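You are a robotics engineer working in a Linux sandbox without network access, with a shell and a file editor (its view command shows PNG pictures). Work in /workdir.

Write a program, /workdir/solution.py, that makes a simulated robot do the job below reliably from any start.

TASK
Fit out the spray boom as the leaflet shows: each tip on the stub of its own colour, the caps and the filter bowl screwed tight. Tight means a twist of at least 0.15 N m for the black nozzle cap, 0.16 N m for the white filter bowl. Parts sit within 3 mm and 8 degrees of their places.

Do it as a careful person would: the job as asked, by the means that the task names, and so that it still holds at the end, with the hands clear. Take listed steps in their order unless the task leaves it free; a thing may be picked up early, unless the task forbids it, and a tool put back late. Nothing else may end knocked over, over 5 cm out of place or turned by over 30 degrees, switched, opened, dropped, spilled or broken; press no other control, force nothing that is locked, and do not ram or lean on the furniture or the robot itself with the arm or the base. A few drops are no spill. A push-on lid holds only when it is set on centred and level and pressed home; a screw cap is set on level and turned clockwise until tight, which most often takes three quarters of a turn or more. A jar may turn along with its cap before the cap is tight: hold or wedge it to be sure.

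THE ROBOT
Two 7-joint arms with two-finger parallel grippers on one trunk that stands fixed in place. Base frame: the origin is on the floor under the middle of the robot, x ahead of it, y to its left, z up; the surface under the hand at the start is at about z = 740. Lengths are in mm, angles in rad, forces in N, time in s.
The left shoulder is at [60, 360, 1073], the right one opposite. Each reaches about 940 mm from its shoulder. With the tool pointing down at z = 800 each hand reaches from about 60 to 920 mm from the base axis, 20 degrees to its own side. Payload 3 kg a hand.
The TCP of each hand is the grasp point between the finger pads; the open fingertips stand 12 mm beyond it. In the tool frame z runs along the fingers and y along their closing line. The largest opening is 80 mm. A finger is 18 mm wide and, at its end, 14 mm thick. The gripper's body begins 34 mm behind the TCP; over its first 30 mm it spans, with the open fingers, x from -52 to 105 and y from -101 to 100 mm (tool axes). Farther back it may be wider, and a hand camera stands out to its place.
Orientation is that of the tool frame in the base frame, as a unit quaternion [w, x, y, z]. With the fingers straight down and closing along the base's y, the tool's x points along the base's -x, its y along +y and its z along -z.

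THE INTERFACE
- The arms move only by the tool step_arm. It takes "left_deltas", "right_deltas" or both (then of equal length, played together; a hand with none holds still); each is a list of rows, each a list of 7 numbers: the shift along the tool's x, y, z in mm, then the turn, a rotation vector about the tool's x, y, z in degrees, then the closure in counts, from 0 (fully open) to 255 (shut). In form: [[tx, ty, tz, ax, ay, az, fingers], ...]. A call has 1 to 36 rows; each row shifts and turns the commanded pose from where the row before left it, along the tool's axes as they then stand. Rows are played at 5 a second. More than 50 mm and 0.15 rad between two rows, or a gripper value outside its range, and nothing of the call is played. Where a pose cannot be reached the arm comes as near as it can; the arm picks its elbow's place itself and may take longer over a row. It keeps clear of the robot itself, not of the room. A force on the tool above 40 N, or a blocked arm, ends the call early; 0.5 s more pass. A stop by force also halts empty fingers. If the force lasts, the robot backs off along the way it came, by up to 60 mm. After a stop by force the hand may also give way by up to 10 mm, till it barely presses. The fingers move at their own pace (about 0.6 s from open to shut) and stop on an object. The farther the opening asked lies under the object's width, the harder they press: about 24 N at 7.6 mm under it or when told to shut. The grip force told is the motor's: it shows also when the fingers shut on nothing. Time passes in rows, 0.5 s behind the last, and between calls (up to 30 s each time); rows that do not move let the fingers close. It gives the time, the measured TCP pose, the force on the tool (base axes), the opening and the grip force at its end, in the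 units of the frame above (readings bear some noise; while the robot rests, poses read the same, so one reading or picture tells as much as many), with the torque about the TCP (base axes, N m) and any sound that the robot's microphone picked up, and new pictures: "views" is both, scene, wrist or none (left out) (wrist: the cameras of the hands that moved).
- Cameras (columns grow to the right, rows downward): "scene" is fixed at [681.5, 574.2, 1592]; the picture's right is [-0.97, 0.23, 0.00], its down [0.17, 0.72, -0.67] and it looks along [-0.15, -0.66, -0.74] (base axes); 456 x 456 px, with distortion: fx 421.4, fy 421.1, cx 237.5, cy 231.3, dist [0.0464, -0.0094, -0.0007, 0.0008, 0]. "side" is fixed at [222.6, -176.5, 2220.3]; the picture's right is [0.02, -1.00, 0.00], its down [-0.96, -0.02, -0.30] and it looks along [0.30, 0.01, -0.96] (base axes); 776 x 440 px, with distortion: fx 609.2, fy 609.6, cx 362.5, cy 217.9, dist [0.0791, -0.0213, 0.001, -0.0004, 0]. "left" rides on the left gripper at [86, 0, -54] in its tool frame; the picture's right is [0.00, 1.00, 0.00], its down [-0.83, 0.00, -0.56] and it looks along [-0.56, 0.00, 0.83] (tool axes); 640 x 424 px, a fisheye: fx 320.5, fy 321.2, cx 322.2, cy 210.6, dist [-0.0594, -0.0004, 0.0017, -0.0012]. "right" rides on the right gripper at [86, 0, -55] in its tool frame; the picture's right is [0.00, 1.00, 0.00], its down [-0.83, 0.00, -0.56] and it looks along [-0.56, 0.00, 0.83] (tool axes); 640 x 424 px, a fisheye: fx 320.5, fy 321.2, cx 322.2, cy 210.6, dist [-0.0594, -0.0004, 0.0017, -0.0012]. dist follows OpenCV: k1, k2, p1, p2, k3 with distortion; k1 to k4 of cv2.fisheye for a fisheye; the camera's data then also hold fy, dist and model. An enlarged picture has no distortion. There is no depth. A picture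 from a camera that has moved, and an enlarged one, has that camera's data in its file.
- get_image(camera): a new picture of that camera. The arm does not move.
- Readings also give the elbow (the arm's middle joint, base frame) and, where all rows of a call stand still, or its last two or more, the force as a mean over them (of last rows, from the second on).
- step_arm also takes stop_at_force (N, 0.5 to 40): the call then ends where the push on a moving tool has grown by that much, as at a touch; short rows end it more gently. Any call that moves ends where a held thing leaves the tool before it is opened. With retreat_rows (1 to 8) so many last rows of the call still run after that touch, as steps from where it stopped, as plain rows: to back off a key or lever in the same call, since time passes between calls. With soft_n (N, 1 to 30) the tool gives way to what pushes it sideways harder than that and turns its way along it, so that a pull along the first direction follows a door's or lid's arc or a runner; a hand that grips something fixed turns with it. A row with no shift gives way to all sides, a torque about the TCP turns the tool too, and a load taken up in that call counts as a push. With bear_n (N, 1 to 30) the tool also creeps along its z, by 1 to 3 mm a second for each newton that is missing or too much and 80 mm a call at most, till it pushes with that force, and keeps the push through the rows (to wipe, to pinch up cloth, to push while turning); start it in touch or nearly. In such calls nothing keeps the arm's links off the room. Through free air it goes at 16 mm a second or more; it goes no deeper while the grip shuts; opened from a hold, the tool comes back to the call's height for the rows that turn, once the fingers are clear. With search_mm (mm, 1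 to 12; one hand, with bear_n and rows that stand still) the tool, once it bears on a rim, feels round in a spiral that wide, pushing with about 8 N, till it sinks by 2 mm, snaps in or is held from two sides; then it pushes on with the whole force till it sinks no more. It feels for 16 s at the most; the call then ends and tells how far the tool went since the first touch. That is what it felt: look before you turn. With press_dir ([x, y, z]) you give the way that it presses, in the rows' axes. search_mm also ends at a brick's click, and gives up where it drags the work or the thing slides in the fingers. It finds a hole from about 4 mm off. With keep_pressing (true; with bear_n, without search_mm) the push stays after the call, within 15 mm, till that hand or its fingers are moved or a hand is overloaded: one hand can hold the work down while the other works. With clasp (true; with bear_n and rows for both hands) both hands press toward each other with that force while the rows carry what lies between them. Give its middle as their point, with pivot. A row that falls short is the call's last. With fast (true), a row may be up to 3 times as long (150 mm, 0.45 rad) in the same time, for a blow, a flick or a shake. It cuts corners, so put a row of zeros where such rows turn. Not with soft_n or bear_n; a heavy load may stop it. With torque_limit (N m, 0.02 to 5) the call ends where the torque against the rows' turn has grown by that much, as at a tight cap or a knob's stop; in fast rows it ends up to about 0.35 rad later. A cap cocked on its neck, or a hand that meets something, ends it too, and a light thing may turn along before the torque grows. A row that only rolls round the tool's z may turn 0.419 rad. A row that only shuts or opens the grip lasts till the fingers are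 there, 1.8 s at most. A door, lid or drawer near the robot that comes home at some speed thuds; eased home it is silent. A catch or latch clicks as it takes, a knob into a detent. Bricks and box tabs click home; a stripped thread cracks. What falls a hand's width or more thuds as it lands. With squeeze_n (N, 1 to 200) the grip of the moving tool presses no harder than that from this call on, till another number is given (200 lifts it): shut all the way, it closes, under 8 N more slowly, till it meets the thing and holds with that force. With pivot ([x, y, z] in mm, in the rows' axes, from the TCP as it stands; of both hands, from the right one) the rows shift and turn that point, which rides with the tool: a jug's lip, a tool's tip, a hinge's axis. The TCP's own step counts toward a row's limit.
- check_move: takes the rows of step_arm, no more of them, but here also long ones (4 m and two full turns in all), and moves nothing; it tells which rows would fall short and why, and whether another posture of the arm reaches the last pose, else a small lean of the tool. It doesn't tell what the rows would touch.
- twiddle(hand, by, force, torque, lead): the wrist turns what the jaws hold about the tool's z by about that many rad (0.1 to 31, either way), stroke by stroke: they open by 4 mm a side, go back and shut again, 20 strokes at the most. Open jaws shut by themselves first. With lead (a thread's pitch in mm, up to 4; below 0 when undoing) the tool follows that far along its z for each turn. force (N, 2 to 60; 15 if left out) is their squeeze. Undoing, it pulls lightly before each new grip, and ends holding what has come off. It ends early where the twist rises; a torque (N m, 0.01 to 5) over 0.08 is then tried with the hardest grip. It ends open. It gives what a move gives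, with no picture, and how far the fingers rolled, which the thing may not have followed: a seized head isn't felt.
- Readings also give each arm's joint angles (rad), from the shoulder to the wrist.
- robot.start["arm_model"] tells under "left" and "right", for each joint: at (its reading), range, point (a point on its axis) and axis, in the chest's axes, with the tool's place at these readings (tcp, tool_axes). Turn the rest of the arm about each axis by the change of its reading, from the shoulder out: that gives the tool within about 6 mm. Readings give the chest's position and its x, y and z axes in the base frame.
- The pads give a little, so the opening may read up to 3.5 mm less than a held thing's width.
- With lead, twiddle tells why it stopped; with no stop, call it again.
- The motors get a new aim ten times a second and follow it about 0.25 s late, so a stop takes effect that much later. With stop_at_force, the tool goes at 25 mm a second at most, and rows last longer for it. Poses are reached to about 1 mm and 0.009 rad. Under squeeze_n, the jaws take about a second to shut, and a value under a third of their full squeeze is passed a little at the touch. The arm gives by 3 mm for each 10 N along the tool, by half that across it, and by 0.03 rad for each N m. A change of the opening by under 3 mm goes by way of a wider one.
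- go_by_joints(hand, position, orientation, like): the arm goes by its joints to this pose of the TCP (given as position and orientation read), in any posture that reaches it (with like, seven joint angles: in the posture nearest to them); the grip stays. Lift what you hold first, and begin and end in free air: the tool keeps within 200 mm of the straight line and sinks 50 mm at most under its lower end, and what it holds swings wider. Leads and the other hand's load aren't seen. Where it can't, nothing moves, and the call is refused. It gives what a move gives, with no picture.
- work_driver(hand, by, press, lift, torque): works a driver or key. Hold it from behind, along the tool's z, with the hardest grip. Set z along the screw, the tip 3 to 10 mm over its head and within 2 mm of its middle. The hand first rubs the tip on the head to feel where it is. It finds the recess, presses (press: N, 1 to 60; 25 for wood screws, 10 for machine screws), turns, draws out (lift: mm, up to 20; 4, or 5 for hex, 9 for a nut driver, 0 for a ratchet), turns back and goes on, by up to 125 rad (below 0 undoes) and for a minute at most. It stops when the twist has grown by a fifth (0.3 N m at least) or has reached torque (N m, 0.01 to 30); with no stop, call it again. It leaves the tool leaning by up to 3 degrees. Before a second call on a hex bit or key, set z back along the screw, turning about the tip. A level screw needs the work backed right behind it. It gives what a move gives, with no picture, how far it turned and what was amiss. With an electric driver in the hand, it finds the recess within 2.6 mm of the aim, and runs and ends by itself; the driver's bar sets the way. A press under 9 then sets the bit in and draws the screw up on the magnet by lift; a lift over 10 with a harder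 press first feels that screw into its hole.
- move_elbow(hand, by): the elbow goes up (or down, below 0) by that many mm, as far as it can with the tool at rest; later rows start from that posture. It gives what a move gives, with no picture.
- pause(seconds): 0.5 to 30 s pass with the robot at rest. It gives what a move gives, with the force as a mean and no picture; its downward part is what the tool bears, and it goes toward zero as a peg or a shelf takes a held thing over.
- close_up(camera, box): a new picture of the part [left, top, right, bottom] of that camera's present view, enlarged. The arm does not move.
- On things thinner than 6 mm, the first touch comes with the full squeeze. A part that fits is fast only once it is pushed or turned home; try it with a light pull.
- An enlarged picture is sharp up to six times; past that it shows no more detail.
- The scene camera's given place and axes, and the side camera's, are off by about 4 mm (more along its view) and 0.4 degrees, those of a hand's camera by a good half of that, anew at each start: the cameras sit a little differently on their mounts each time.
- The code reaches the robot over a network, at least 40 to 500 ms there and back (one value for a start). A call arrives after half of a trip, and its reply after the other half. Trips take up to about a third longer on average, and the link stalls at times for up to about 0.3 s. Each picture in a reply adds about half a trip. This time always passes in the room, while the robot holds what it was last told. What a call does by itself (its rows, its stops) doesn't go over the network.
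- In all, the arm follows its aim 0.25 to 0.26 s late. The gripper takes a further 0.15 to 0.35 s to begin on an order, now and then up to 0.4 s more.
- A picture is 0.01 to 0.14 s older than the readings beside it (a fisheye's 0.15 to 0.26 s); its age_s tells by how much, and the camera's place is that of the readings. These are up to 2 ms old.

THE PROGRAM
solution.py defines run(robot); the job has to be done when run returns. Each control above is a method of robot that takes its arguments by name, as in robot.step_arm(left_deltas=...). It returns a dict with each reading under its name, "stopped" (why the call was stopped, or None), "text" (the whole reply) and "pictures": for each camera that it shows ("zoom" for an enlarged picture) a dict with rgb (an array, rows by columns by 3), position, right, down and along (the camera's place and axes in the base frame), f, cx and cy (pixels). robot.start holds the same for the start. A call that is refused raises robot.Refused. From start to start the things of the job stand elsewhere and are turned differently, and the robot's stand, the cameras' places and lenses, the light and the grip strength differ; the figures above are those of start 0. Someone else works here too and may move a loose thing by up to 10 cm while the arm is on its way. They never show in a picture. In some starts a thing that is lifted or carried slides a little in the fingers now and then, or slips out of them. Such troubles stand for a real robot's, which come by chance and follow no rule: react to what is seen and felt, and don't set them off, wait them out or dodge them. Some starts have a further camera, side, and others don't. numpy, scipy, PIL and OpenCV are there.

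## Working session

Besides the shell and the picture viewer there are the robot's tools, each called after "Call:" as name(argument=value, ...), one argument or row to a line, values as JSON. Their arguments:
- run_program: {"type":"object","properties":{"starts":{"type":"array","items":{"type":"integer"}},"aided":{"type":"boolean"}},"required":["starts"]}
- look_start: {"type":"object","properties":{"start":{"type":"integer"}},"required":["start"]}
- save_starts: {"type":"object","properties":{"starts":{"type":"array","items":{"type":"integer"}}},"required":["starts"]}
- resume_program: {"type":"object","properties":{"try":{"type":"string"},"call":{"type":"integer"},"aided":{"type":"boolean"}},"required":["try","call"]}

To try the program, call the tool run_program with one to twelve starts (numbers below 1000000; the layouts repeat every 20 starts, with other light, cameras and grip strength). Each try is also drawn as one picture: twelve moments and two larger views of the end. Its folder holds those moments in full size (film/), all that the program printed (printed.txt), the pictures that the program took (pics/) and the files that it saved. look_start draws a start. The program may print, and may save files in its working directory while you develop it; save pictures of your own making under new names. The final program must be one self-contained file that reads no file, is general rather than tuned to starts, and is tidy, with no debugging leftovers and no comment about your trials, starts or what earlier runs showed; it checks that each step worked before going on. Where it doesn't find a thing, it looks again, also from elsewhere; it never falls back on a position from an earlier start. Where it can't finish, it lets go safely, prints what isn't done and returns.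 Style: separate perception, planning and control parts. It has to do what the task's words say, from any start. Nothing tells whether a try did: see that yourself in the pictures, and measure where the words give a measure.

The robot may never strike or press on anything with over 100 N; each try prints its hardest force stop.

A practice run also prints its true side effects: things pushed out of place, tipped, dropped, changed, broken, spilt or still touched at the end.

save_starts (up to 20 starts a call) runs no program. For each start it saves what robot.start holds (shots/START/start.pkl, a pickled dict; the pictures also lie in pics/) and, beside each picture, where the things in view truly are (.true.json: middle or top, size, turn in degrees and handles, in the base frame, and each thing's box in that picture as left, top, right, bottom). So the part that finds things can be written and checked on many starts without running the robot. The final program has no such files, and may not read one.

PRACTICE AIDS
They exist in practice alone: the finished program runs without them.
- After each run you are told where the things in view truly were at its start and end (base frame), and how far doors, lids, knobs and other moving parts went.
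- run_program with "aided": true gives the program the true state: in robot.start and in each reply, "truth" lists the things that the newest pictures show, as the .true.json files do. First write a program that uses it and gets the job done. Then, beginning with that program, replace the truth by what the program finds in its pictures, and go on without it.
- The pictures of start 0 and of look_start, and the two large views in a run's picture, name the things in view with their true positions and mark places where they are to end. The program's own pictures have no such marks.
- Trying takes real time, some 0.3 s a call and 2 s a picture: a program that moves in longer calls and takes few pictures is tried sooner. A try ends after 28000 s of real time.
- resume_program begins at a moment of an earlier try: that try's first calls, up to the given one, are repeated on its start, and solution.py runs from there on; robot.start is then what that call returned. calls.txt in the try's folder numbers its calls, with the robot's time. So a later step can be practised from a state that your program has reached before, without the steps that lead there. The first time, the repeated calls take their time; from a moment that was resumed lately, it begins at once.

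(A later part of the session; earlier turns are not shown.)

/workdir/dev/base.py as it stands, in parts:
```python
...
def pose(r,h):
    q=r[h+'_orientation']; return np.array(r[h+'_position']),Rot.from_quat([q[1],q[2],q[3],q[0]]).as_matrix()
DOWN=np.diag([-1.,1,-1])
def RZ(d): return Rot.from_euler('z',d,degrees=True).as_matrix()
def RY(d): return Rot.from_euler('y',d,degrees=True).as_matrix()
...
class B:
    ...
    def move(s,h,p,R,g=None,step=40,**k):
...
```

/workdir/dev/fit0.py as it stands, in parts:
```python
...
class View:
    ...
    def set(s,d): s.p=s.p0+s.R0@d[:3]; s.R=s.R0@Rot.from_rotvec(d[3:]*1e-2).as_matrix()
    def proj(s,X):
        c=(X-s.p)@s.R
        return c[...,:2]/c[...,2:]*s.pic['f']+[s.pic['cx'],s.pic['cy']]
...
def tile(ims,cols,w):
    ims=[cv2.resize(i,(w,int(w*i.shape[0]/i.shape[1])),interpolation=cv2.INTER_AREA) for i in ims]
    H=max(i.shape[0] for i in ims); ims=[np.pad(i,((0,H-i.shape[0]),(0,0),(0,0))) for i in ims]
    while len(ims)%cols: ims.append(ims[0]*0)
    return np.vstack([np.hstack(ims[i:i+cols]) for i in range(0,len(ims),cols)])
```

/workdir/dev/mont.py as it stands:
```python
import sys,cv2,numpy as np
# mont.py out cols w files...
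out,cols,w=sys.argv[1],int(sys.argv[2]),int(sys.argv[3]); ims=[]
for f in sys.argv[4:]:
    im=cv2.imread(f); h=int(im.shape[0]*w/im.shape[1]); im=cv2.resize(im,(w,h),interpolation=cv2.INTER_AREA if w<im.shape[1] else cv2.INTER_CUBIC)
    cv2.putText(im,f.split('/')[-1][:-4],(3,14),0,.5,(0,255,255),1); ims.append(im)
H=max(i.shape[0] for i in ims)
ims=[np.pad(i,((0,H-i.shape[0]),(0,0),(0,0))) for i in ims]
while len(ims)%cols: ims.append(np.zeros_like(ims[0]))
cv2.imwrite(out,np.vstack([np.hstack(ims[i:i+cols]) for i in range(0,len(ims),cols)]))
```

Call:
run_program(
  starts=[0],
)

```text
start 0: the program ran to its end; ended at 76 s after 41 calls; force stops 0; side effects: none; picture: runs/008_start0/film.png
truly, at the start (base frame, mm): white nozzle strainer middle [556.0, 291.0, 753.0], turned -171.0 degrees; brass swirl core middle [674.0, 263.0, 766.0], turned -79.0 degrees; green nozzle tip middle [604.0, -283.0, 748.0], turned 124.0 degrees; white nozzle strainer middle [554.0, 104.0, 753.0], turned 9.0 degrees; brass swirl core middle [683.0, 218.0, 766.0], turned -79.0 degrees; yellow nozzle tip middle [588.0, -36.0, 748.0], turned 121.0 degrees; white nozzle strainer middle [484.0, 53.0, 753.0], turned -52.0 degrees; brass swirl core middle [692.0, 173.0, 766.0], turned -79.0 degrees; red nozzle tip middle [617.0, -617.0, 748.0], turned -71.0 degrees; white nozzle strainer middle [577.0, 144.0, 753.0], turned -161.0 degrees; brass swirl core middle [700.0, 128.0, 766.0], turned -79.0 degrees; blue nozzle tip middle [707.0, -299.0, 748.0], turned -74.0 degrees; orange filter screen middle [588.0, 36.0, 762.0], turned -105.0 degrees; black nozzle cap middle [727.0, -201.0, 751.0], turned 145.0 degrees; black nozzle cap middle [476.0, -402.0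, 751.0], turned -101.0 degrees; black nozzle cap middle [866.0, -247.0, 751.0], turned -99.0 degrees
truly, at the end (base frame, mm): white nozzle strainer middle [556.0, 291.0, 753.0], turned -171.0 degrees; brass swirl core middle [674.0, 263.0, 766.0], turned -79.0 degrees; green nozzle tip middle [604.0, -283.0, 748.0], turned 124.0 degrees; white nozzle strainer middle [554.0, 104.0, 753.0], turned 9.0 degrees; brass swirl core middle [683.0, 218.0, 766.0], turned -79.0 degrees; yellow nozzle tip middle [588.0, -36.0, 748.0], turned 121.0 degrees; white nozzle strainer middle [484.0, 53.0, 753.0], turned -52.0 degrees; brass swirl core middle [692.0, 173.0, 766.0], turned -79.0 degrees; red nozzle tip middle [617.0, -617.0, 748.0], turned -71.0 degrees; white nozzle strainer middle [577.0, 144.0, 753.0], turned -161.0 degrees; brass swirl core middle [700.0, 128.0, 766.0], turned -79.0 degrees; blue nozzle tip middle [707.0, -299.0, 748.0], turned -74.0 degrees; orange filter screen middle [588.0, 36.0, 762.0], turned -105.0 degrees; black nozzle cap middle [727.0, -201.0, 751.0], turned 145.0 degrees; black nozzle cap middle [476.0, -402.0, 751.0], turned -101.0 degrees; black nozzle cap middle [866.0, -247.0, 751.0], turned -99.0 degrees
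 on the tool changed by as much as was asked; the commanded pose now lies on the row's line, as
clock: 68.5
left_position: [468.7, 149.4, 752.5]
left_orientation: [-0.001, 0.0, 1.0, 0.0]
left_force: [-0.7, -0.5, -0.6]
left_mean force: [0.03, 0.08, 0.08]
left_ft_torque: [-0.03, 0.0, 0.0]
left_opening: 0.2
left_grip_force: 18.5
left_joint angles: [0.384, 0
clock: 69.3
left_position: [469.0, 149.5, 762.8]
left_orientation: [0.0, -0.001, 1.0, 0.0]
left_force: [-0.1, 0.3, -0.5]
left_ft_torque: [-0.02, 0.0, -0.03]
left_opening: 0.2
left_grip_force: 18.4
lef
clock: 70.2
left_position: [468.9, 149.1, 755.6]
left_orientation: [-0.001, 0.0, 1.0, 0.0]
left_force: [0.0, -0.5, 0.9]
left_ft_torque: [-0.03, 0.01, 0.01]
left_opening: 0.2
left_grip_force: 18.3
left
clock: 72.8
left_position: [468.7, 149.2, 752.4]
left_orientation: [0.0, 0.0, 1.0, 0.0]
left_force: [-1.5, 0.5, 5.3]
left_mean force: [-0.99, 0.73, 4.12]
left_ft_torque: [0.0, 0.02, 0.0]
left_opening: 0.2
left_grip_force: 18.7
left_joint angles: [0.386, 0.464, 0.065, 2.477, -0.141, 0.204, 0.583]
left_elbow: [253.7, 272.8, 1318.5]
right_position: [551.2, -391.9, 1024.9]
right_orientation: [0.0, 0.0, 1.0, 0.0]
right_force: [-0.8, -0.6, -0.7]
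right_mean force: [-0.04, 0.03, -0.07]
right_ft_torque: [0.01, -0.03, 0.03]
right_opening: 80.0
right_grip_force: 0.0
right_joint angles: [-0.082, -0.108, 0.016, 2.323, 0.002, 0.927, -0.068]
right_elbow: [109.1, -362.0, 1397.5]
left joints allow a turn about the tool's z of: [4.887, -2.443]
chest position: [-0.1, 0.1, 1072.7]
chest axes: [[1.0, 0.0, 0.0001], [0.0, 1.0, 0.0], [-0.0001, 0.0, 1.0]]
clock: 74.5
left_position: [468.7, 149.2, 752.4]
left_orientation: [0.0, 0.0, 1.0, 0.0]
left_force: [-1.1, 1.5, 4.7]
left_mean force: [-1.32, 0.78, 5.06]
left_ft_torque: [-0.01, -0.01, 0.03]
left_opening: 0.2
left_grip_force: 19.1
left_joint angles: [0.386, 0.
clock: 75.3
left_position: [469.7, 149.1, 760.1]
left_orientation: [-0.001, -0.001, 1.0, 0.0]
left_force: [-0.3, -0.2, 0.2]
left_ft_torque: [-0.01, 0.01, -0.01]
left_opening: 0.2
left_grip_force: 19.0
{'stopped': None, 'text': 'left hand would fall short: row 1 (row 1: the arm is stretched; short by 134.0 mm and 0.0 rad; no clear posture reaches the last pose from here)', 'left hand would fall short': 'row 1 (row 1: the arm is stretched; short by 134.0 mm and 0.0 rad; no clear posture reaches the last pose from here)', 'pictures': {}}
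{'stopped': None, 'text': 'every row is in reach', 'every row is in reach': '', 'pictures': {}}
```

```bash
cd /workdir; grep -v '^right\|elbow\|joint angles\|chest' runs/008_start0/printed.txt | head -90
```

```text
2.3 [560, -30, 900] 8 0 err [-0.3 -1.2 -0.9] [0.11 0.11 0.11] [0.1, 0.0, 0.7] 
3.3 [560, -30, 900] 1 1 err [-0.4 -1.2 -0.7] [0.   0.11 0.11] [0.1, 0.8, 0.2] 
4.7 [560, -30, 896] 4 0 err [-0.5 -0.8 -0.4] [0.   0.11 0.  ] [-1.0, -1.5, 0.1] 
6.1 [560, -30, 892] 4 0 err [-0.1  0.   0.6] [0.   0.11 0.  ] [-1.0, -0.2, 0.5] 
7.5 [560, -30, 888] 4 0 err [-0.3  0.   0.1] [0.   0.11 0.11] [0.1, 0.5, -0.7] 
9.0 [560, -30, 884] 4 0 err [-0.4 -0.5  0.1] [0.   0.11 0.11] [0.9, -1.0, -0.3] 
10.4 [560, -30, 900] 4 0 err [-0.7 -0.6 -0.2] [0.   0.11 0.  ] [-0.2, -0.2, 0.4] 
11.8 [560, -30, 880] 4 0 err [-0.2  0.1  0.1] [0.   0.11 0.11] [-0.6, 0.4, 0.5] 
13.3 [560, -30, 900] 4 0 err [-0.4  0.2 -0.2] [0.   0.11 0.  ] [1.0, -0.2, -0.3] 
19.9 [560, -30, 880] 30 0 err [ 0.  -0.9 -1.4] [0.   0.11 0.11] [0.3, -0.7, 0.0] 
22.1 [640, 60, 900] 8 0 err [ 0.3 -0.9 -1.1] [0.   0.11 0.  ] [0.6, 0.0, -0.5] 
23.1 [640, 60, 900] 1 1 err [ 0.1 -1.1 -1. ] [0.   0.11 0.  ] [0.5, 0.7, -0.6] 
24.5 [640, 60, 896] 4 0 err [ 0.  -1.2 -0.4] [0.   0.11 0.  ] [0.7, 1.2, -0.9] 
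25.9 [640, 60, 892] 4 0 err [-0.5 -0.8 -0.4] [0.   0.11 0.  ] [0.4, 0.7, -0.5] 
27.4 [640, 60, 888] 4 0 err [-0.6 -0.8 -1.5] [0.   0.11 0.  ] [0.0, 0.2, 0.6] 
28.8 [640, 60, 884] 4 0 err [-0.3 -0.8 -1. ] [0.   0.11 0.  ] [0.8, -0.6, 0.2] 
30.2 [640, 60, 900] 4 0 err [-0.5 -1.  -1.1] [0.   0.11 0.11] [0.0, 0.9, 0.4] 
31.6 [640, 60, 880] 4 0 err [-0.2 -0.9 -1.1] [0.   0.11 0.  ] [-0.2, 0.3, 0.2] 
33.1 [640, 60, 900] 4 0 err [-0.5 -1.2 -0.9] [0.   0.11 0.11] [-0.4, 0.2, 0.1] 
39.7 [640, 60, 880] 30 0 err [-0.2 -0.8 -1.8] [0.   0.11 0.  ] [0.3, -0.3, 0.2] 
41.9 [760, 90, 900] 8 0 err [-0.1  0.  -1.4] [0.   0.23 0.  ] [0.4, -0.5, -0.2] 
42.9 [760, 90, 900] 1 1 err [-0.2 -0.2 -1.5] [0.   0.11 0.  ] [0.0, 0.7, 0.3] 
44.4 [760, 90, 896] 4 0 err [ 0.  -0.4 -2.4] [0.   0.11 0.11] [0.2, -0.1, 0.5] 
45.8 [760, 90, 892] 4 0 err [ 0.2 -0.3 -2. ] [0.   0.11 0.  ] [0.3, 0.5, -0.1] 
47.2 [760, 90, 888] 4 0 err [ 0.3 -0.1 -1.9] [0.   0.11 0.11] [-0.3, -0.2, 0.1] 
48.6 [760, 90, 884] 4 0 err [-0.3 -0.3 -2. ] [0.   0.11 0.11] [0.6, 0.0, 0.8] 
50.1 [760, 90, 900] 4 0 err [-0.1 -0.2 -2.3] [0.   0.11 0.  ] [0.0, 0.0, -0.2] 
51.5 [760, 90, 880] 4 0 err [ 0.1 -0.2 -2.1] [0.   0.11 0.  ] [-0.1, -0.1, -0.2] 
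52.9 [760, 90, 900] 4 0 err [ 0.  -0.6 -2.3] [0.   0.11 0.  ] [0.9, 1.0, -0.5] 
59.5 [760, 90, 880] 30 0 err [-0.3 -0.7 -2.5] [0.   0.11 0.11] [-0.9, -0.1, -0.4] 
62.6 [470, 150, 900] 12 0 err [-0.6 -1.3 -2.5] [-0.11 -0.11  0.11] [-1.3, -0.2, 0.2] 
64.4 [470, 150, 770] 6 0 err [-1.2 -0.3 -2.2] [0.   0.11 0.11] [0.1, -0.5, 0.9] 
66.9 [470, 150, 740] 15 0 err [-1.4 -0.6 12.5] [0.   0.11 0.  ] [-0.5, 0.7, 0.3] stopped in row 9 (left hand): the force on the tool changed by as much as was asked; the commanded pose now lies on the row's line, as far along as the tool got
clock: 66.9
left_position: [468.6, 149.4, 752.5]
left_orientation: [-0.001, 0.0, 1.0, 0.0]
left_force: [-0.5, 0.7, 0.3]
left_ft_torque: [0.02, -0.01, -0.01]
left_opening: 0.2
left_grip_force: 19.0
left joints allow a turn about the tool's z of: [4.887, -2.443]
stopped in row 9 (left hand): the force on the tool changed by as much as was asked; the commanded pose now lies on the row's line, as
clock: 68.5
left_position: [468.7, 149.4, 752.5]
left_orientation: [-0.001, 0.0, 1.0, 0.0]
left_force: [-0.7, -0.5, -0.6]
left_mean force: [0.03, 0.08, 0.08]
left_ft_torque: [-0.03, 0.0, 0.0]
left_opening: 0.2
left_grip_force: 18.5
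clock: 69.3
left_position: [469.0, 149.5, 762.8]
left_orientation: [0.0, -0.001, 1.0, 0.0]
left_force: [-0.1, 0.3, -0.5]
left_ft_torque: [-0.02, 0.0, -0.03]
left_opening: 0.2
left_grip_force: 18.4
lef
clock: 70.2
left_position: [468.9, 149.1, 755.6]
left_orientation: [-0.001, 0.0, 1.0, 0.0]
left_force: [0.0, -0.5, 0.9]
left_ft_torque: [-0.03, 0.01, 0.01]
left_opening: 0.2
left_grip_force: 18.3
left
clock: 72.8
left_position: [468.7, 149.2, 752.4]
left_orientation: [0.0, 0.0, 1.0, 0.0]
left_force: [-1.5, 0.5, 5.3]
left_mean force: [-0.99, 0.73, 4.12]
left_ft_torque: [0.0, 0.02, 0.0]
left_opening: 0.2
left_grip_force: 18.7
left joints allow a turn about the tool's z of: [4.887, -2.443]
clock: 74.5
left_position: [468.7, 149.2, 752.4]
left_orientation: [0.0, 0.0, 1.0, 0.0]
left_force: [-1.1, 1.5, 4.7]
left_mean force: [-1.32, 0.78, 5.06]
left_ft_torque: [-0.01, -0.01, 0.03]
left_opening: 0.2
left_grip_force: 19.1
clock: 75.3
left_position: [469.7, 149.1, 760.1]
left_orientation: [-0.001, -0.001, 1.0, 0.0]
left_force: [-0.3, -0.2, 0.2]
left_ft_torque: [-0.01, 0.01, -0.01]
left_opening: 0.2
left_grip_force: 19.0
```

```bash
cd /workdir; cat dev/base.py > solution.py; cat >> solution.py <<'E'
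def run(robot):
    b=B(robot); D=[]
    b.move('left',[560,230,950],DOWN,g=128)
    b.move('right',[560,-160,1000],RZ(90)@RY(-56)@DOWN)
    def shot():
        b.r=robot.pause(seconds=0.5)
        z=robot.close_up(camera='right',box=[322-110,211-130,322+110,211+90])['pictures']['zoom']
        D.append((z,{k:v for k,v in b.r.items() if k!='pictures'}))
    for yaw in (0,-45,-90,-135,-180):
        b.move('left',[560,230,950],RZ(yaw)@DOWN); shot()
    b.move('left',[560,230,950],RZ(-90)@DOWN)
    b.move('left',[560,230,950],RZ(0)@DOWN)
    b.move('left',[560,230,950],RZ(80)@DOWN); shot()
    b.move('left',[560,230,950],RZ(0)@DOWN)
    b.move('left',[560,150,980],Rot.from_euler('x',-85,degrees=True).as_matrix()@DOWN); shot()
    pickle.dump(D,open('D.pkl','wb'))
E
```

```text
(no output)
```

Call:
run_program(
  starts=[0],
)

```text
start 0: the program ran to its end; ended at 36 s after 26 calls; force stops 0; side effects: none; picture: runs/009_start0/film.png
truly, at the start (base frame, mm): white nozzle strainer middle [556.0, 291.0, 753.0], turned -171.0 degrees; brass swirl core middle [674.0, 263.0, 766.0], turned -79.0 degrees; green nozzle tip middle [604.0, -283.0, 748.0], turned 124.0 degrees; white nozzle strainer middle [554.0, 104.0, 753.0], turned 9.0 degrees; brass swirl core middle [683.0, 218.0, 766.0], turned -79.0 degrees; yellow nozzle tip middle [588.0, -36.0, 748.0], turned 121.0 degrees; white nozzle strainer middle [484.0, 53.0, 753.0], turned -52.0 degrees; brass swirl core middle [692.0, 173.0, 766.0], turned -79.0 degrees; red nozzle tip middle [617.0, -617.0, 748.0], turned -71.0 degrees; white nozzle strainer middle [577.0, 144.0, 753.0], turned -161.0 degrees; brass swirl core middle [700.0, 128.0, 766.0], turned -79.0 degrees;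 blue nozzle tip middle [707.0, -299.0, 748.0], turned -74.0 degrees; orange filter screen middle [588.0, 36.0, 762.0], turned -105.0 degrees; black nozzle cap middle [727.0, -201.0, 751.0], turned 145.0 degrees; black nozzle cap middle [476.0, -402.0, 751.0], turned -101.0 degrees; black nozzle cap middle [866.0, -247.0, 751.0], turned -99.0 degrees
truly, at the end (base frame, mm): white nozzle strainer middle [556.0, 291.0, 753.0], turned -171.0 degrees; brass swirl core middle [674.0, 263.0, 766.0], turned -79.0 degrees; green nozzle tip middle [604.0, -283.0, 748.0], turned 124.0 degrees; white nozzle strainer middle [554.0, 104.0, 753.0], turned 9.0 degrees; brass swirl core middle [683.0, 218.0, 766.0], turned -79.0 degrees; yellow nozzle tip middle [588.0, -36.0, 748.0], turned 121.0 degrees; white nozzle strainer middle [484.0, 53.0, 753.0], turned -52.0 degrees; brass swirl core middle [692.0, 173.0, 766.0], turned -79.0 degrees; red nozzle tip middle [617.0, -617.0, 748.0], turned -71.0 degrees; white nozzle strainer middle [577.0, 144.0, 753.0], turned -161.0 degrees; brass swirl core middle [700.0, 128.0, 766.0], turned -79.0 degrees; blue nozzle tip middle [707.0, -299.0, 748.0], turned -74.0 degrees; orange filter screen middle [588.0, 36.0, 762.0], turned -105.0 degrees; black nozzle cap middle [727.0, -201.0, 751.0], turned 145.0 degrees; black nozzle cap middle [476.0, -402.0, 751.0], turned -101.0 degrees; black nozzle cap middle [866.0, -247.0, 751.0], turned -99.0 degrees
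1.5 left [560. 230. 950.] [560.5, 229.2, 950.1] [0.0, 0.0, 1.0, -0.001] [0.1, -0.4, 0.9] [0.04, 0.0, 0.02] 40.2 0.1 None
4.7 right [ 560. -160. 1000.] [559.8, -160.0, 1000.2] [-0.332, 0.625, -0.624, -0.33] [-1.0, 0.0, 0.0] [-0.02, -0.04, 0.0] 80.0 0.1 None
5.5 left [560. 230. 950.] [559.7, 230.6, 949.9] [0.0, 0.0, 1.0, 0.0] [-1.0, -1.5, 0.1] [-0.01, -0.01, 0.02] 40.2 0.1 None
8.7 left [560. 230. 950.] [560.0, 230.5, 950.0] [0.0, 0.383, 0.924, -0.001] [0.6, 0.2, -0.1] [0.01, 0.0, 0.01] 40.2 0.0 None
11.8 left [560. 230. 950.] [560.0, 230.7, 949.6] [-0.001, 0.708, 0.706, -0.001] [1.2, -0.2, -0.3] [0.0, 0.05, -0.01] 40.2 0.1 None
15.0 left [560. 230. 950.] [560.1, 230.3, 950.6] [-0.001, 0.925, 0.38, 0.0] [-0.7, 0.3, 0.2] [-0.02, -0.02, 0.02] 40.2 0.1 None
18.1 left [560. 230. 950.] [560.0, 229.9, 950.4] [-0.001, 1.0, -0.002, 0.001] [-0.7, -0.3, -0.3] [-0.01, -0.01, 0.02] 40.2 0.0 None
22.5 left [560. 230. 950.] [559.5, 229.5, 949.7] [0.001, 0.707, 0.707, 0.002] [0.6, -0.8, -0.4] [-0.01, 0.01, 0.0] 40.2 0.1 None
25.5 left [560. 230. 950.] [561.0, 229.8, 950.1] [-0.002, 0.0, 1.0, -0.001] [-0.1, -0.7, -0.2] [0.01, 0.01, 0.0] 40.2 0.1 None
28.2 left [560. 230. 950.] [560.0, 229.9, 949.8] [0.0, -0.642, 0.767, 0.0] [-0.3, -0.6, -0.6] [0.04, 0.01, -0.02] 40.2 0.1 None
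32.1 left [560. 230. 950.] [560.1, 230.9, 950.0] [-0.001, -0.002, 1.0, -0.001] [0.7, -0.5, 0.2] [0.0, 0.0, 0.0] 40.2 0.0 None
35.1 left [560. 150. 980.] [559.8, 149.9, 980.5] [0.001, 0.001, 0.737, -0.676] [0.4, -1.0, -0.5] [-0.01, 0.01, 0.01] 40.2 0.2 None
```

```bash
cd /workdir/dev; cat > grip.py <<'E'
from fit0 import *
from base import pose
D=pickle.load(open('../runs/009_start0/D.pkl','rb')); ims=[]
for z,r in D:
    v=View(z); v.set(np.array([1.37,-.42,0,-.38,-.28,-.07])); p,R=pose(r,'left'); im=v.rgb[::-1,::-1,::-1].copy()
    e=R.T@(v.p-p); ax=np.argmax(abs(e)); o=[i for i in range(3) if i!=ax]
    for a in range(-120,121,20):
        for b in (range(-160,21,20) if ax!=2 else range(-120,121,20)):
            L=np.zeros(3); L[o[0]]=a; L[o[1]]=b; L[2]-=34*(ax==2); u=639-v.proj(p+R@L); cv2.circle(im,tuple(u.astype(int)),2,(0,0,255) if a and b else (255,0,0),-1)
    cv2.putText(im,str(e.round()),(5,20),0,.6,(0,255,255)); ims.append(im)
cv2.imwrite('m.png',tile([ims[i] for i in (0,1,2,4,5,6)],3,640))
E
python3 grip.py
```

```text
(no output)
```

View /workdir/dev/m.png

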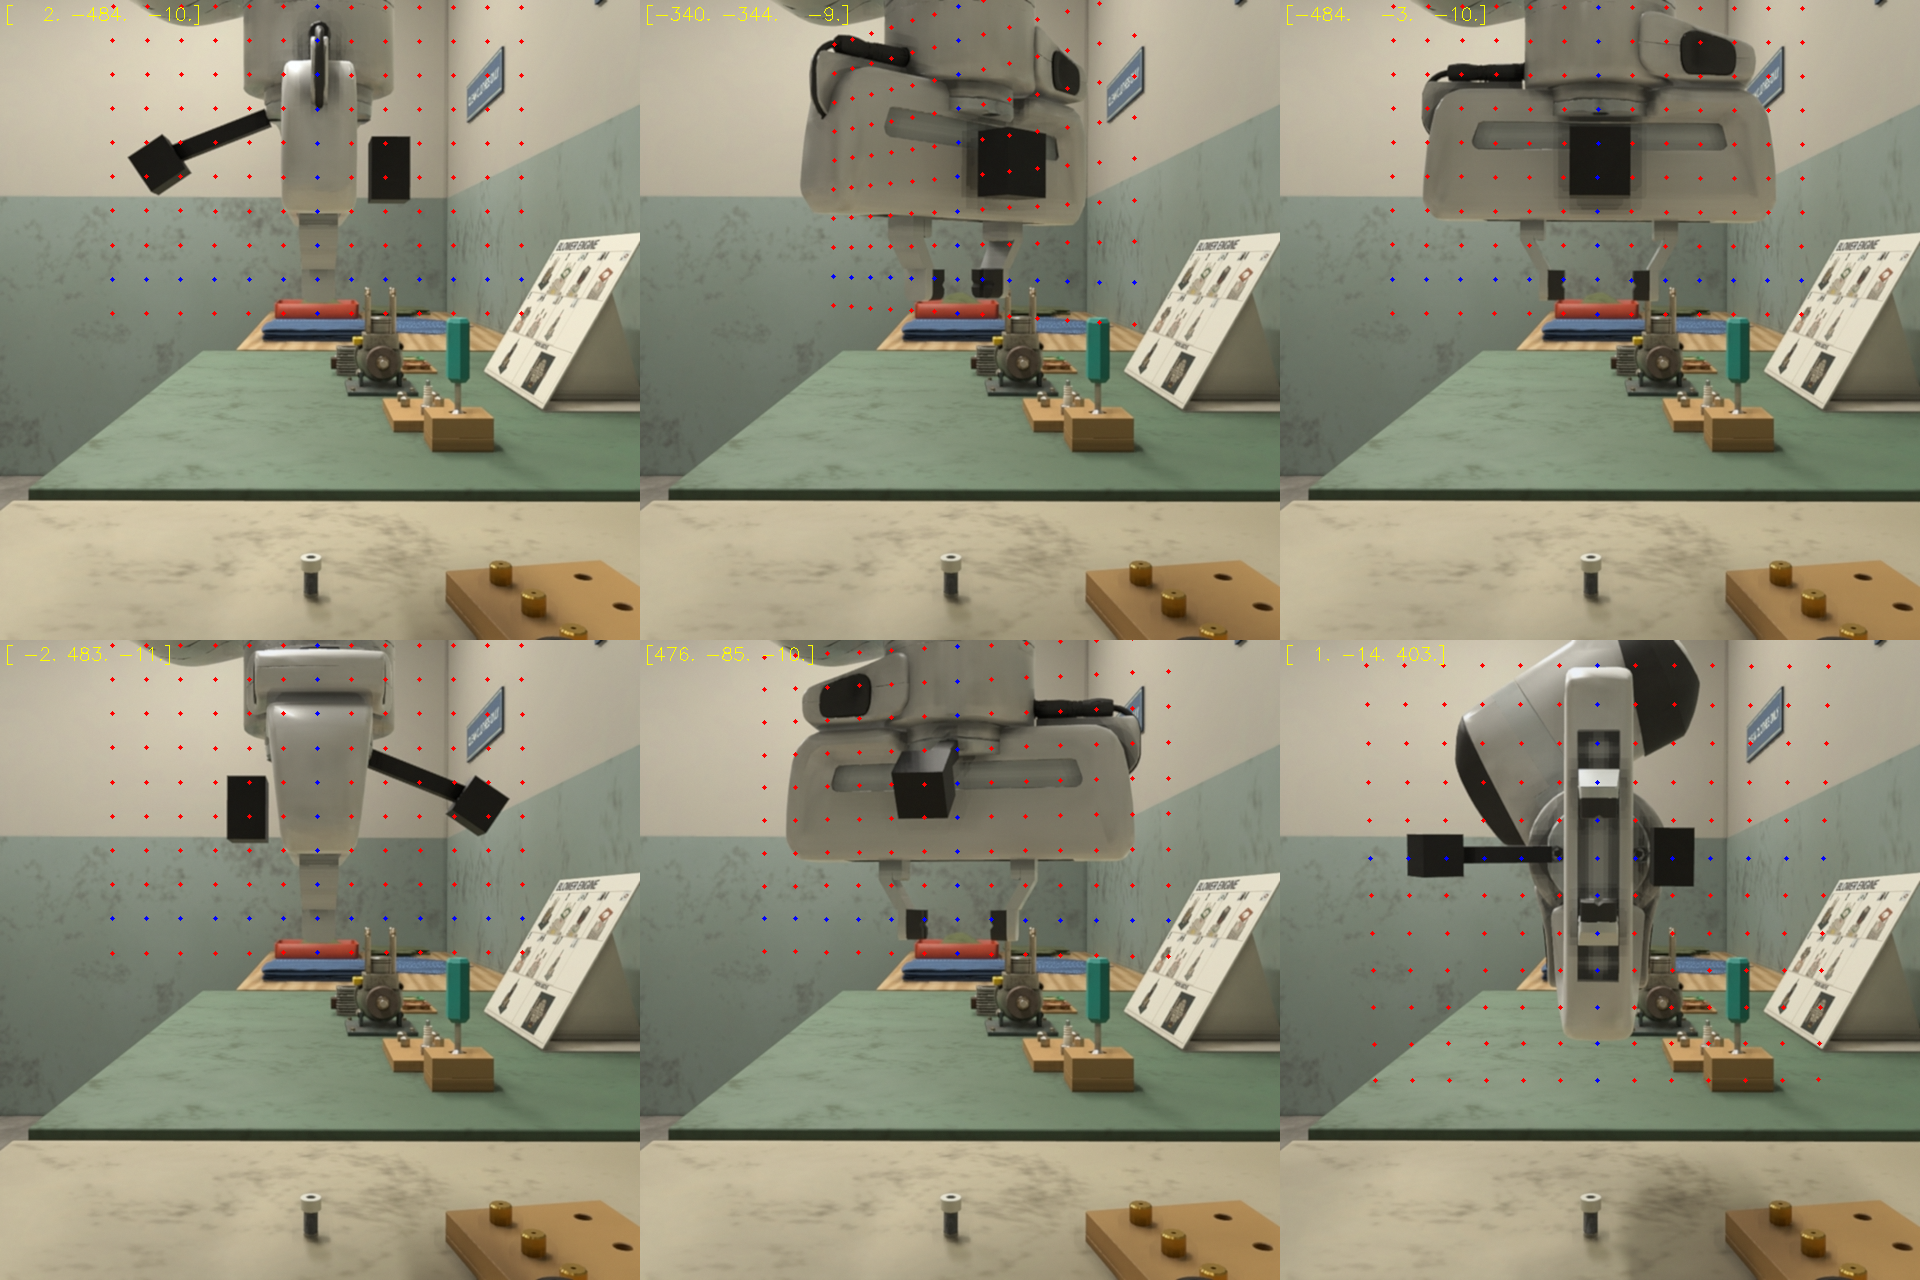

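```bash
cd /workdir; python3 - <<'E'
import json,glob,numpy as np
allp={}
for s in range(20):
    th={}
    for f in glob.glob(f'shots/{s}/pics/*.true.json'):
        for t in json.load(open(f))['things']: th[(t['name'],tuple(t['centre']))]=t
    for (n,c),t in th.items():
        allp.setdefault(n.split()[-1],[]).append(c+(t['foot_top_z'][0],t['tilt']))
        d=min(np.hypot(c[0]-60,c[1]-y) for y in(360,-360))
        if d>785: print(s,n,c,round(d))
    P=np.array([c for n,c in th])[:,:2]; D=np.linalg.norm(P[:,None]-P,axis=2)+np.eye(len(P))*999; print('   min gap',s,D.min().round())
for k,v in allp.items():
    v=np.array(v); print(k,v.min(0),v.max(0),np.unique(v[:,3],return_counts=True))
E
cat dev/base.py > solution.py; cat >> solution.py <<'E'
def run(robot):
    b=B(robot); D=[]; b.show=lambda *a:None
    for h,ys in (('left',(20,210,400)),('right',(-170,-360,-550))):
        o='right' if h=='left' else 'left'
        b.move(o,[400,450 if o=='left' else -450,1020],DOWN)
        for x,y in [(370,y) for y in ys[::-1]]+[(620,y) for y in ys]:
            b.move(h,[x+86,y,1016],DOWN)
            D.append((h,robot.close_up(camera=h,box=[172,0,472,300])['pictures']['zoom']))
    pickle.dump(D,open('D.pkl','wb'))
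E
```

```text
0 black nozzle cap (866.0, -247.0, 751.0) 814
   min gap 0 46.0
   min gap 1 45.0
2 black nozzle cap (848.0, -350.0, 751.0) 788
   min gap 2 46.0
3 brass swirl core (837.0, 164.0, 766.0) 801
3 white nozzle strainer (858.0, -135.0, 753.0) 829
3 brass swirl core (849.0, 119.0, 766.0) 825
3 black nozzle cap (768.0, -12.0, 751.0) 789
   min gap 3 45.0
4 orange filter screen (805.0, -67.0, 762.0) 801
   min gap 4 45.0
   min gap 5 45.0
6 black nozzle cap (935.0, -476.0, 751.0) 883
   min gap 6 46.0
7 black nozzle cap (883.0, -455.0, 751.0) 828
   min gap 7 46.0
8 yellow nozzle tip (792.0, -694.0, 748.0) 805
   min gap 8 46.0
   min gap 9 45.0
10 white nozzle strainer (915.0, -228.0, 753.0) 865
10 white nozzle strainer (831.0, -79.0, 753.0) 821
10 black nozzle cap (786.0, -659.0, 751.0) 785
   min gap 10 46.0
   min gap 11 46.0
12 white nozzle strainer (827.0, 120.0, 753.0) 804
12 white nozzle strainer (792.0, 61.0, 753.0) 791
   min gap 12 46.0
13 white nozzle strainer (846.0, -72.0, 753.0) 837
13 red nozzle tip (888.0, -436.0, 748.0) 831
   min gap 13 46.0
   min gap 14 45.0
15 black nozzle cap (810.0, -117.0, 751.0) 788
   min gap 15 46.0
   min gap 16 45.0
   min gap 17 45.0
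18 red nozzle tip (836.0, -549.0, 748.0) 799
18 black nozzle cap (849.0, -352.0, 751.0) 789
   min gap 18 44.0
19 white nozzle strainer (841.0, 157.0, 753.0) 807
   min gap 19 46.0
strainer [ 407. -275.  753.  740.    0.] [915. 475. 753. 740.   0.] (array([740.]), array([80]))
core [442. -16. 766. 760.   0.] [849. 405. 766. 760.   0.] (array([760.]), array([80]))
tip [ 475. -713.  748.  732.    0.] [888.  75. 760. 752. 180.] (array([732., 740., 748., 752.]), array([ 3, 73,  1,  3]))
screen [ 448. -174.  762.  740.    0.] [821. 432. 762. 740.   0.] (array([740.]), array([20]))
cap [ 460. -659.  751.  740.    0.] [935.  63. 751. 740.   0.] (array([740.]), array([60]))
```

Call:
run_program(
  starts=[0,3,2,18],
)

```text
start 0: the program ran to its end; ended at 31 s after 26 calls; force stops 0; side effects: none; picture: runs/010_start0/film.png
truly, at the start (base frame, mm): white nozzle strainer middle [556.0, 291.0, 753.0], turned -171.0 degrees; brass swirl core middle [674.0, 263.0, 766.0], turned -79.0 degrees; green nozzle tip middle [604.0, -283.0, 748.0], turned 124.0 degrees; white nozzle strainer middle [554.0, 104.0, 753.0], turned 9.0 degrees; brass swirl core middle [683.0, 218.0, 766.0], turned -79.0 degrees; yellow nozzle tip middle [588.0, -36.0, 748.0], turned 121.0 degrees; white nozzle strainer middle [484.0, 53.0, 753.0], turned -52.0 degrees; brass swirl core middle [692.0, 173.0, 766.0], turned -79.0 degrees; red nozzle tip middle [617.0, -617.0, 748.0], turned -71.0 degrees; white nozzle strainer middle [577.0, 144.0, 753.0], turned -161.0 degrees; brass swirl core middle [700.0, 128.0, 766.0], turned -79.0 degrees; blue nozzle tip middle [707.0, -299.0, 748.0], turned -74.0 degrees; orange filter screen middle [588.0, 36.0, 762.0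], turned -105.0 degrees; black nozzle cap middle [727.0, -201.0, 751.0], turned 145.0 degrees; black nozzle cap middle [476.0, -402.0, 751.0], turned -101.0 degrees; black nozzle cap middle [866.0, -247.0, 751.0], turned -99.0 degrees
truly, at the end (base frame, mm): white nozzle strainer middle [556.0, 291.0, 753.0], turned -171.0 degrees; brass swirl core middle [674.0, 263.0, 766.0], turned -79.0 degrees; green nozzle tip middle [604.0, -283.0, 748.0], turned 124.0 degrees; white nozzle strainer middle [554.0, 104.0, 753.0], turned 9.0 degrees; brass swirl core middle [683.0, 218.0, 766.0], turned -79.0 degrees; yellow nozzle tip middle [588.0, -36.0, 748.0], turned 121.0 degrees; white nozzle strainer middle [484.0, 53.0, 753.0], turned -52.0 degrees; brass swirl core middle [692.0, 173.0, 766.0], turned -79.0 degrees; red nozzle tip middle [617.0, -617.0, 748.0], turned -71.0 degrees; white nozzle strainer middle [577.0, 144.0, 753.0], turned -161.0 degrees; brass swirl core middle [700.0, 128.0, 766.0], turned -79.0 degrees; blue nozzle tip middle [707.0, -299.0, 748.0], turned -74.0 degrees; orange filter screen middle [588.0, 36.0, 762.0], turned -105.0 degrees; black nozzle cap middle [727.0, -201.0, 751.0], turned 145.0 degrees; black nozzle cap middle [476.0, -402.0, 751.0], turned -101.0 degrees; black nozzle cap middle [866.0, -247.0, 751.0], turned -99.0 degrees

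start 3: the program ran to its end; ended at 30 s after 26 calls; force stops 0; side effects: none; picture: runs/010_start3/film.png
truly, at the start (base frame, mm): white nozzle strainer middle [631.0, 121.0, 753.0], turned -88.0 degrees; brass swirl core middle [815.0, 253.0, 766.0], turned -76.0 degrees; green nozzle tip middle [777.0, -466.0, 748.0], turned 150.0 degrees; white nozzle strainer middle [735.0, 357.0, 753.0], turned -69.0 degrees; brass swirl core middle [826.0, 209.0, 766.0], turned -76.0 degrees; yellow nozzle tip middle [615.0, -137.0, 748.0], turned 128.0 degrees; white nozzle strainer middle [751.0, 296.0, 753.0], turned -124.0 degrees; brass swirl core middle [837.0, 164.0, 766.0], turned -76.0 degrees; red nozzle tip middle [596.0, -226.0, 748.0], turned 124.0 degrees; white nozzle strainer middle [858.0, -135.0, 753.0], turned -18.0 degrees; brass swirl core middle [849.0, 119.0, 766.0], turned -76.0 degrees; blue nozzle tip middle [785.0, -388.0, 748.0], turned -151.0 degrees; orange filter screen middle [768.0, -60.0, 762.0], turned -142.0 degrees; black nozzle cap middle [768.0, -12.0, 751.0], turned 2.0 degrees; black nozzle cap middle [770.0, -214.0, 751.0], turned 56.0 degrees; black nozzle cap middle [779.0, -288.0, 751.0], turned 48.0 degrees
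truly, at the end (base frame, mm): white nozzle strainer middle [631.0, 121.0, 753.0], turned -88.0 degrees; brass swirl core middle [815.0, 253.0, 766.0], turned -76.0 degrees; green nozzle tip middle [777.0, -466.0, 748.0], turned 150.0 degrees; white nozzle strainer middle [735.0, 357.0, 753.0], turned -69.0 degrees; brass swirl core middle [826.0, 209.0, 766.0], turned -76.0 degrees; yellow nozzle tip middle [615.0, -137.0, 748.0], turned 128.0 degrees; white nozzle strainer middle [751.0, 296.0, 753.0], turned -124.0 degrees; brass swirl core middle [837.0, 164.0, 766.0], turned -76.0 degrees; red nozzle tip middle [596.0, -226.0, 748.0], turned 124.0 degrees; white nozzle strainer middle [858.0, -135.0, 753.0], turned -18.0 degrees; brass swirl core middle [849.0, 119.0, 766.0], turned -76.0 degrees; blue nozzle tip middle [785.0, -388.0, 748.0], turned -151.0 degrees; orange filter screen middle [768.0, -60.0, 762.0], turned -142.0 degrees; black nozzle cap middle [768.0, -12.0, 751.0], turned 2.0 degrees; black nozzle cap middle [770.0, -214.0, 751.0], turned 56.0 degrees; black nozzle cap middle [779.0, -288.0, 751.0], turned 48.0 degrees

start 2: the program ran to its end; ended at 32 s after 26 calls; force stops 0; side effects: none; picture: runs/010_start2/film.png
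truly, at the start (base frame, mm): white nozzle strainer middle [450.0, 223.0, 753.0], turned -100.0 degrees; brass swirl core middle [638.0, 350.0, 766.0], turned -91.0 degrees; green nozzle tip middle [564.0, -542.0, 748.0], turned 84.0 degrees; white nozzle strainer middle [545.0, 410.0, 753.0], turned 91.0 degrees; brass swirl core middle [637.0, 304.0, 766.0], turned -91.0 degrees; yellow nozzle tip middle [577.0, -244.0, 748.0], turned 127.0 degrees; white nozzle strainer middle [748.0, 442.0, 753.0], turned -114.0 degrees; brass swirl core middle [636.0, 258.0, 766.0], turned -91.0 degrees; red nozzle tip middle [677.0, -396.0, 760.0], turned -92.0 degrees; white nozzle strainer middle [795.0, -172.0, 753.0], turned 153.0 degrees; brass swirl core middle [635.0, 212.0, 766.0], turned -91.0 degrees; blue nozzle tip middle [805.0, -219.0, 748.0], turned -111.0 degrees; orange filter screen middle [777.0, 223.0, 762.0], turned 154.0 degrees; black nozzle cap middle [576.0, -316.0, 751.0], turned 162.0 degrees; black nozzle cap middle [848.0, -350.0, 751.0], turned -87.0 degrees; black nozzle cap middle [540.0, -73.0, 751.0], turned 119.0 degrees
truly, at the end (base frame, mm): white nozzle strainer middle [450.0, 223.0, 753.0], turned -100.0 degrees; brass swirl core middle [638.0, 350.0, 766.0], turned -91.0 degrees; green nozzle tip middle [564.0, -542.0, 748.0], turned 84.0 degrees; white nozzle strainer middle [545.0, 410.0, 753.0], turned 91.0 degrees; brass swirl core middle [637.0, 304.0, 766.0], turned -91.0 degrees; yellow nozzle tip middle [577.0, -244.0, 748.0], turned 127.0 degrees; white nozzle strainer middle [748.0, 442.0, 753.0], turned -114.0 degrees; brass swirl core middle [636.0, 258.0, 766.0], turned -91.0 degrees; red nozzle tip middle [677.0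, -396.0, 760.0], turned -92.0 degrees; white nozzle strainer middle [795.0, -172.0, 753.0], turned 153.0 degrees; brass swirl core middle [635.0, 212.0, 766.0], turned -91.0 degrees; blue nozzle tip middle [805.0, -219.0, 748.0], turned -111.0 degrees; orange filter screen middle [777.0, 223.0, 762.0], turned 154.0 degrees; black nozzle cap middle [576.0, -316.0, 751.0], turned 162.0 degrees; black nozzle cap middle [848.0, -350.0, 751.0], turned -87.0 degrees; black nozzle cap middle [540.0, -73.0, 751.0], turned 119.0 degrees

start 18: the program ran to its end; ended at 30 s after 26 calls; force stops 0; side effects: none; picture: runs/010_start18/film.png
truly, at the start (base frame, mm): white nozzle strainer middle [828.0, 280.0, 753.0], turned 53.0 degrees; brass swirl core middle [687.0, 206.0, 766.0], turned -78.0 degrees; green nozzle tip middle [654.0, -438.0, 748.0], turned 3.0 degrees; white nozzle strainer middle [785.0, 290.0, 753.0], turned -34.0 degrees; brass swirl core middle [697.0, 161.0, 766.0], turned -78.0 degrees; yellow nozzle tip middle [541.0, -524.0, 748.0], turned 66.0 degrees; white nozzle strainer middle [796.0, -94.0, 753.0], turned -150.0 degrees; brass swirl core middle [707.0, 116.0, 766.0], turned -78.0 degrees; red nozzle tip middle [836.0, -549.0, 748.0], turned -146.0 degrees; white nozzle strainer middle [742.0, -98.0, 753.0], turned -101.0 degrees; brass swirl core middle [717.0, 71.0, 766.0], turned -78.0 degrees; blue nozzle tip middle [599.0, -288.0, 748.0], turned -100.0 degrees; orange filter screen middle [654.0, 318.0, 762.0], turned -64.0 degrees; black nozzle cap middle [692.0, -285.0, 751.0], turned -20.0 degrees; black nozzle cap middle [507.0, -304.0, 751.0], turned 21.0 degrees; black nozzle cap middle [849.0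, -352.0, 751.0], turned 4.0 degrees
truly, at the end (base frame, mm): white nozzle strainer middle [828.0, 280.0, 753.0], turned 53.0 degrees; brass swirl core middle [687.0, 206.0, 766.0], turned -78.0 degrees; green nozzle tip middle [654.0, -438.0, 748.0], turned 3.0 degrees; white nozzle strainer middle [785.0, 290.0, 753.0], turned -34.0 degrees; brass swirl core middle [697.0, 161.0, 766.0], turned -78.0 degrees; yellow nozzle tip middle [541.0, -524.0, 748.0], turned 66.0 degrees; white nozzle strainer middle [796.0, -94.0, 753.0], turned -150.0 degrees; brass swirl core middle [707.0, 116.0, 766.0], turned -78.0 degrees; red nozzle tip middle [836.0, -549.0, 748.0], turned -146.0 degrees; white nozzle strainer middle [742.0, -98.0, 753.0], turned -101.0 degrees; brass swirl core middle [717.0, 71.0, 766.0], turned -78.0 degrees; blue nozzle tip middle [599.0, -288.0, 748.0], turned -100.0 degrees; orange filter screen middle [654.0, 318.0, 762.0], turned -64.0 degrees; black nozzle cap middle [692.0, -285.0, 751.0], turned -20.0 degrees; black nozzle cap middle [507.0, -304.0, 751.0], turned 21.0 degrees; black nozzle cap middle [849.0, -352.0, 751.0], turned 4.0 degrees
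```

```bash
cd /workdir; ls runs; python3 dev/mont.py dev/m.png 6 330 runs/011_start3/pics/*zoom.png; cat runs/011_start3/pics/*zoom.json | head -c 300
```

```text
002_start1
003_start0
004_start0
005_start0
006_start0
007_start0
008_start0
009_start0
010_start0
010_start18
010_start2
010_start3[ WARN:0@0.011] global loadsave.cpp:275 findDecoder imread_('runs/011_start3/pics/*zoom.png'): can't open/read file: check file path/integrity
Traceback (most recent call last):
  File "/workdir/dev/mont.py", line 5, in <module>
    im=cv2.imread(f); h=int(im.shape[0]*w/im.shape[1]); im=cv2.resize(im,(w,h),interpolation=cv2.INTER_AREA if w<im.shape[1] else cv2.INTER_CUBIC)
                            ^^^^^^^^
AttributeError: 'NoneType' object has no attribute 'shape'
cat: 'runs/011_start3/pics/*zoom.json': No such file or directory
```

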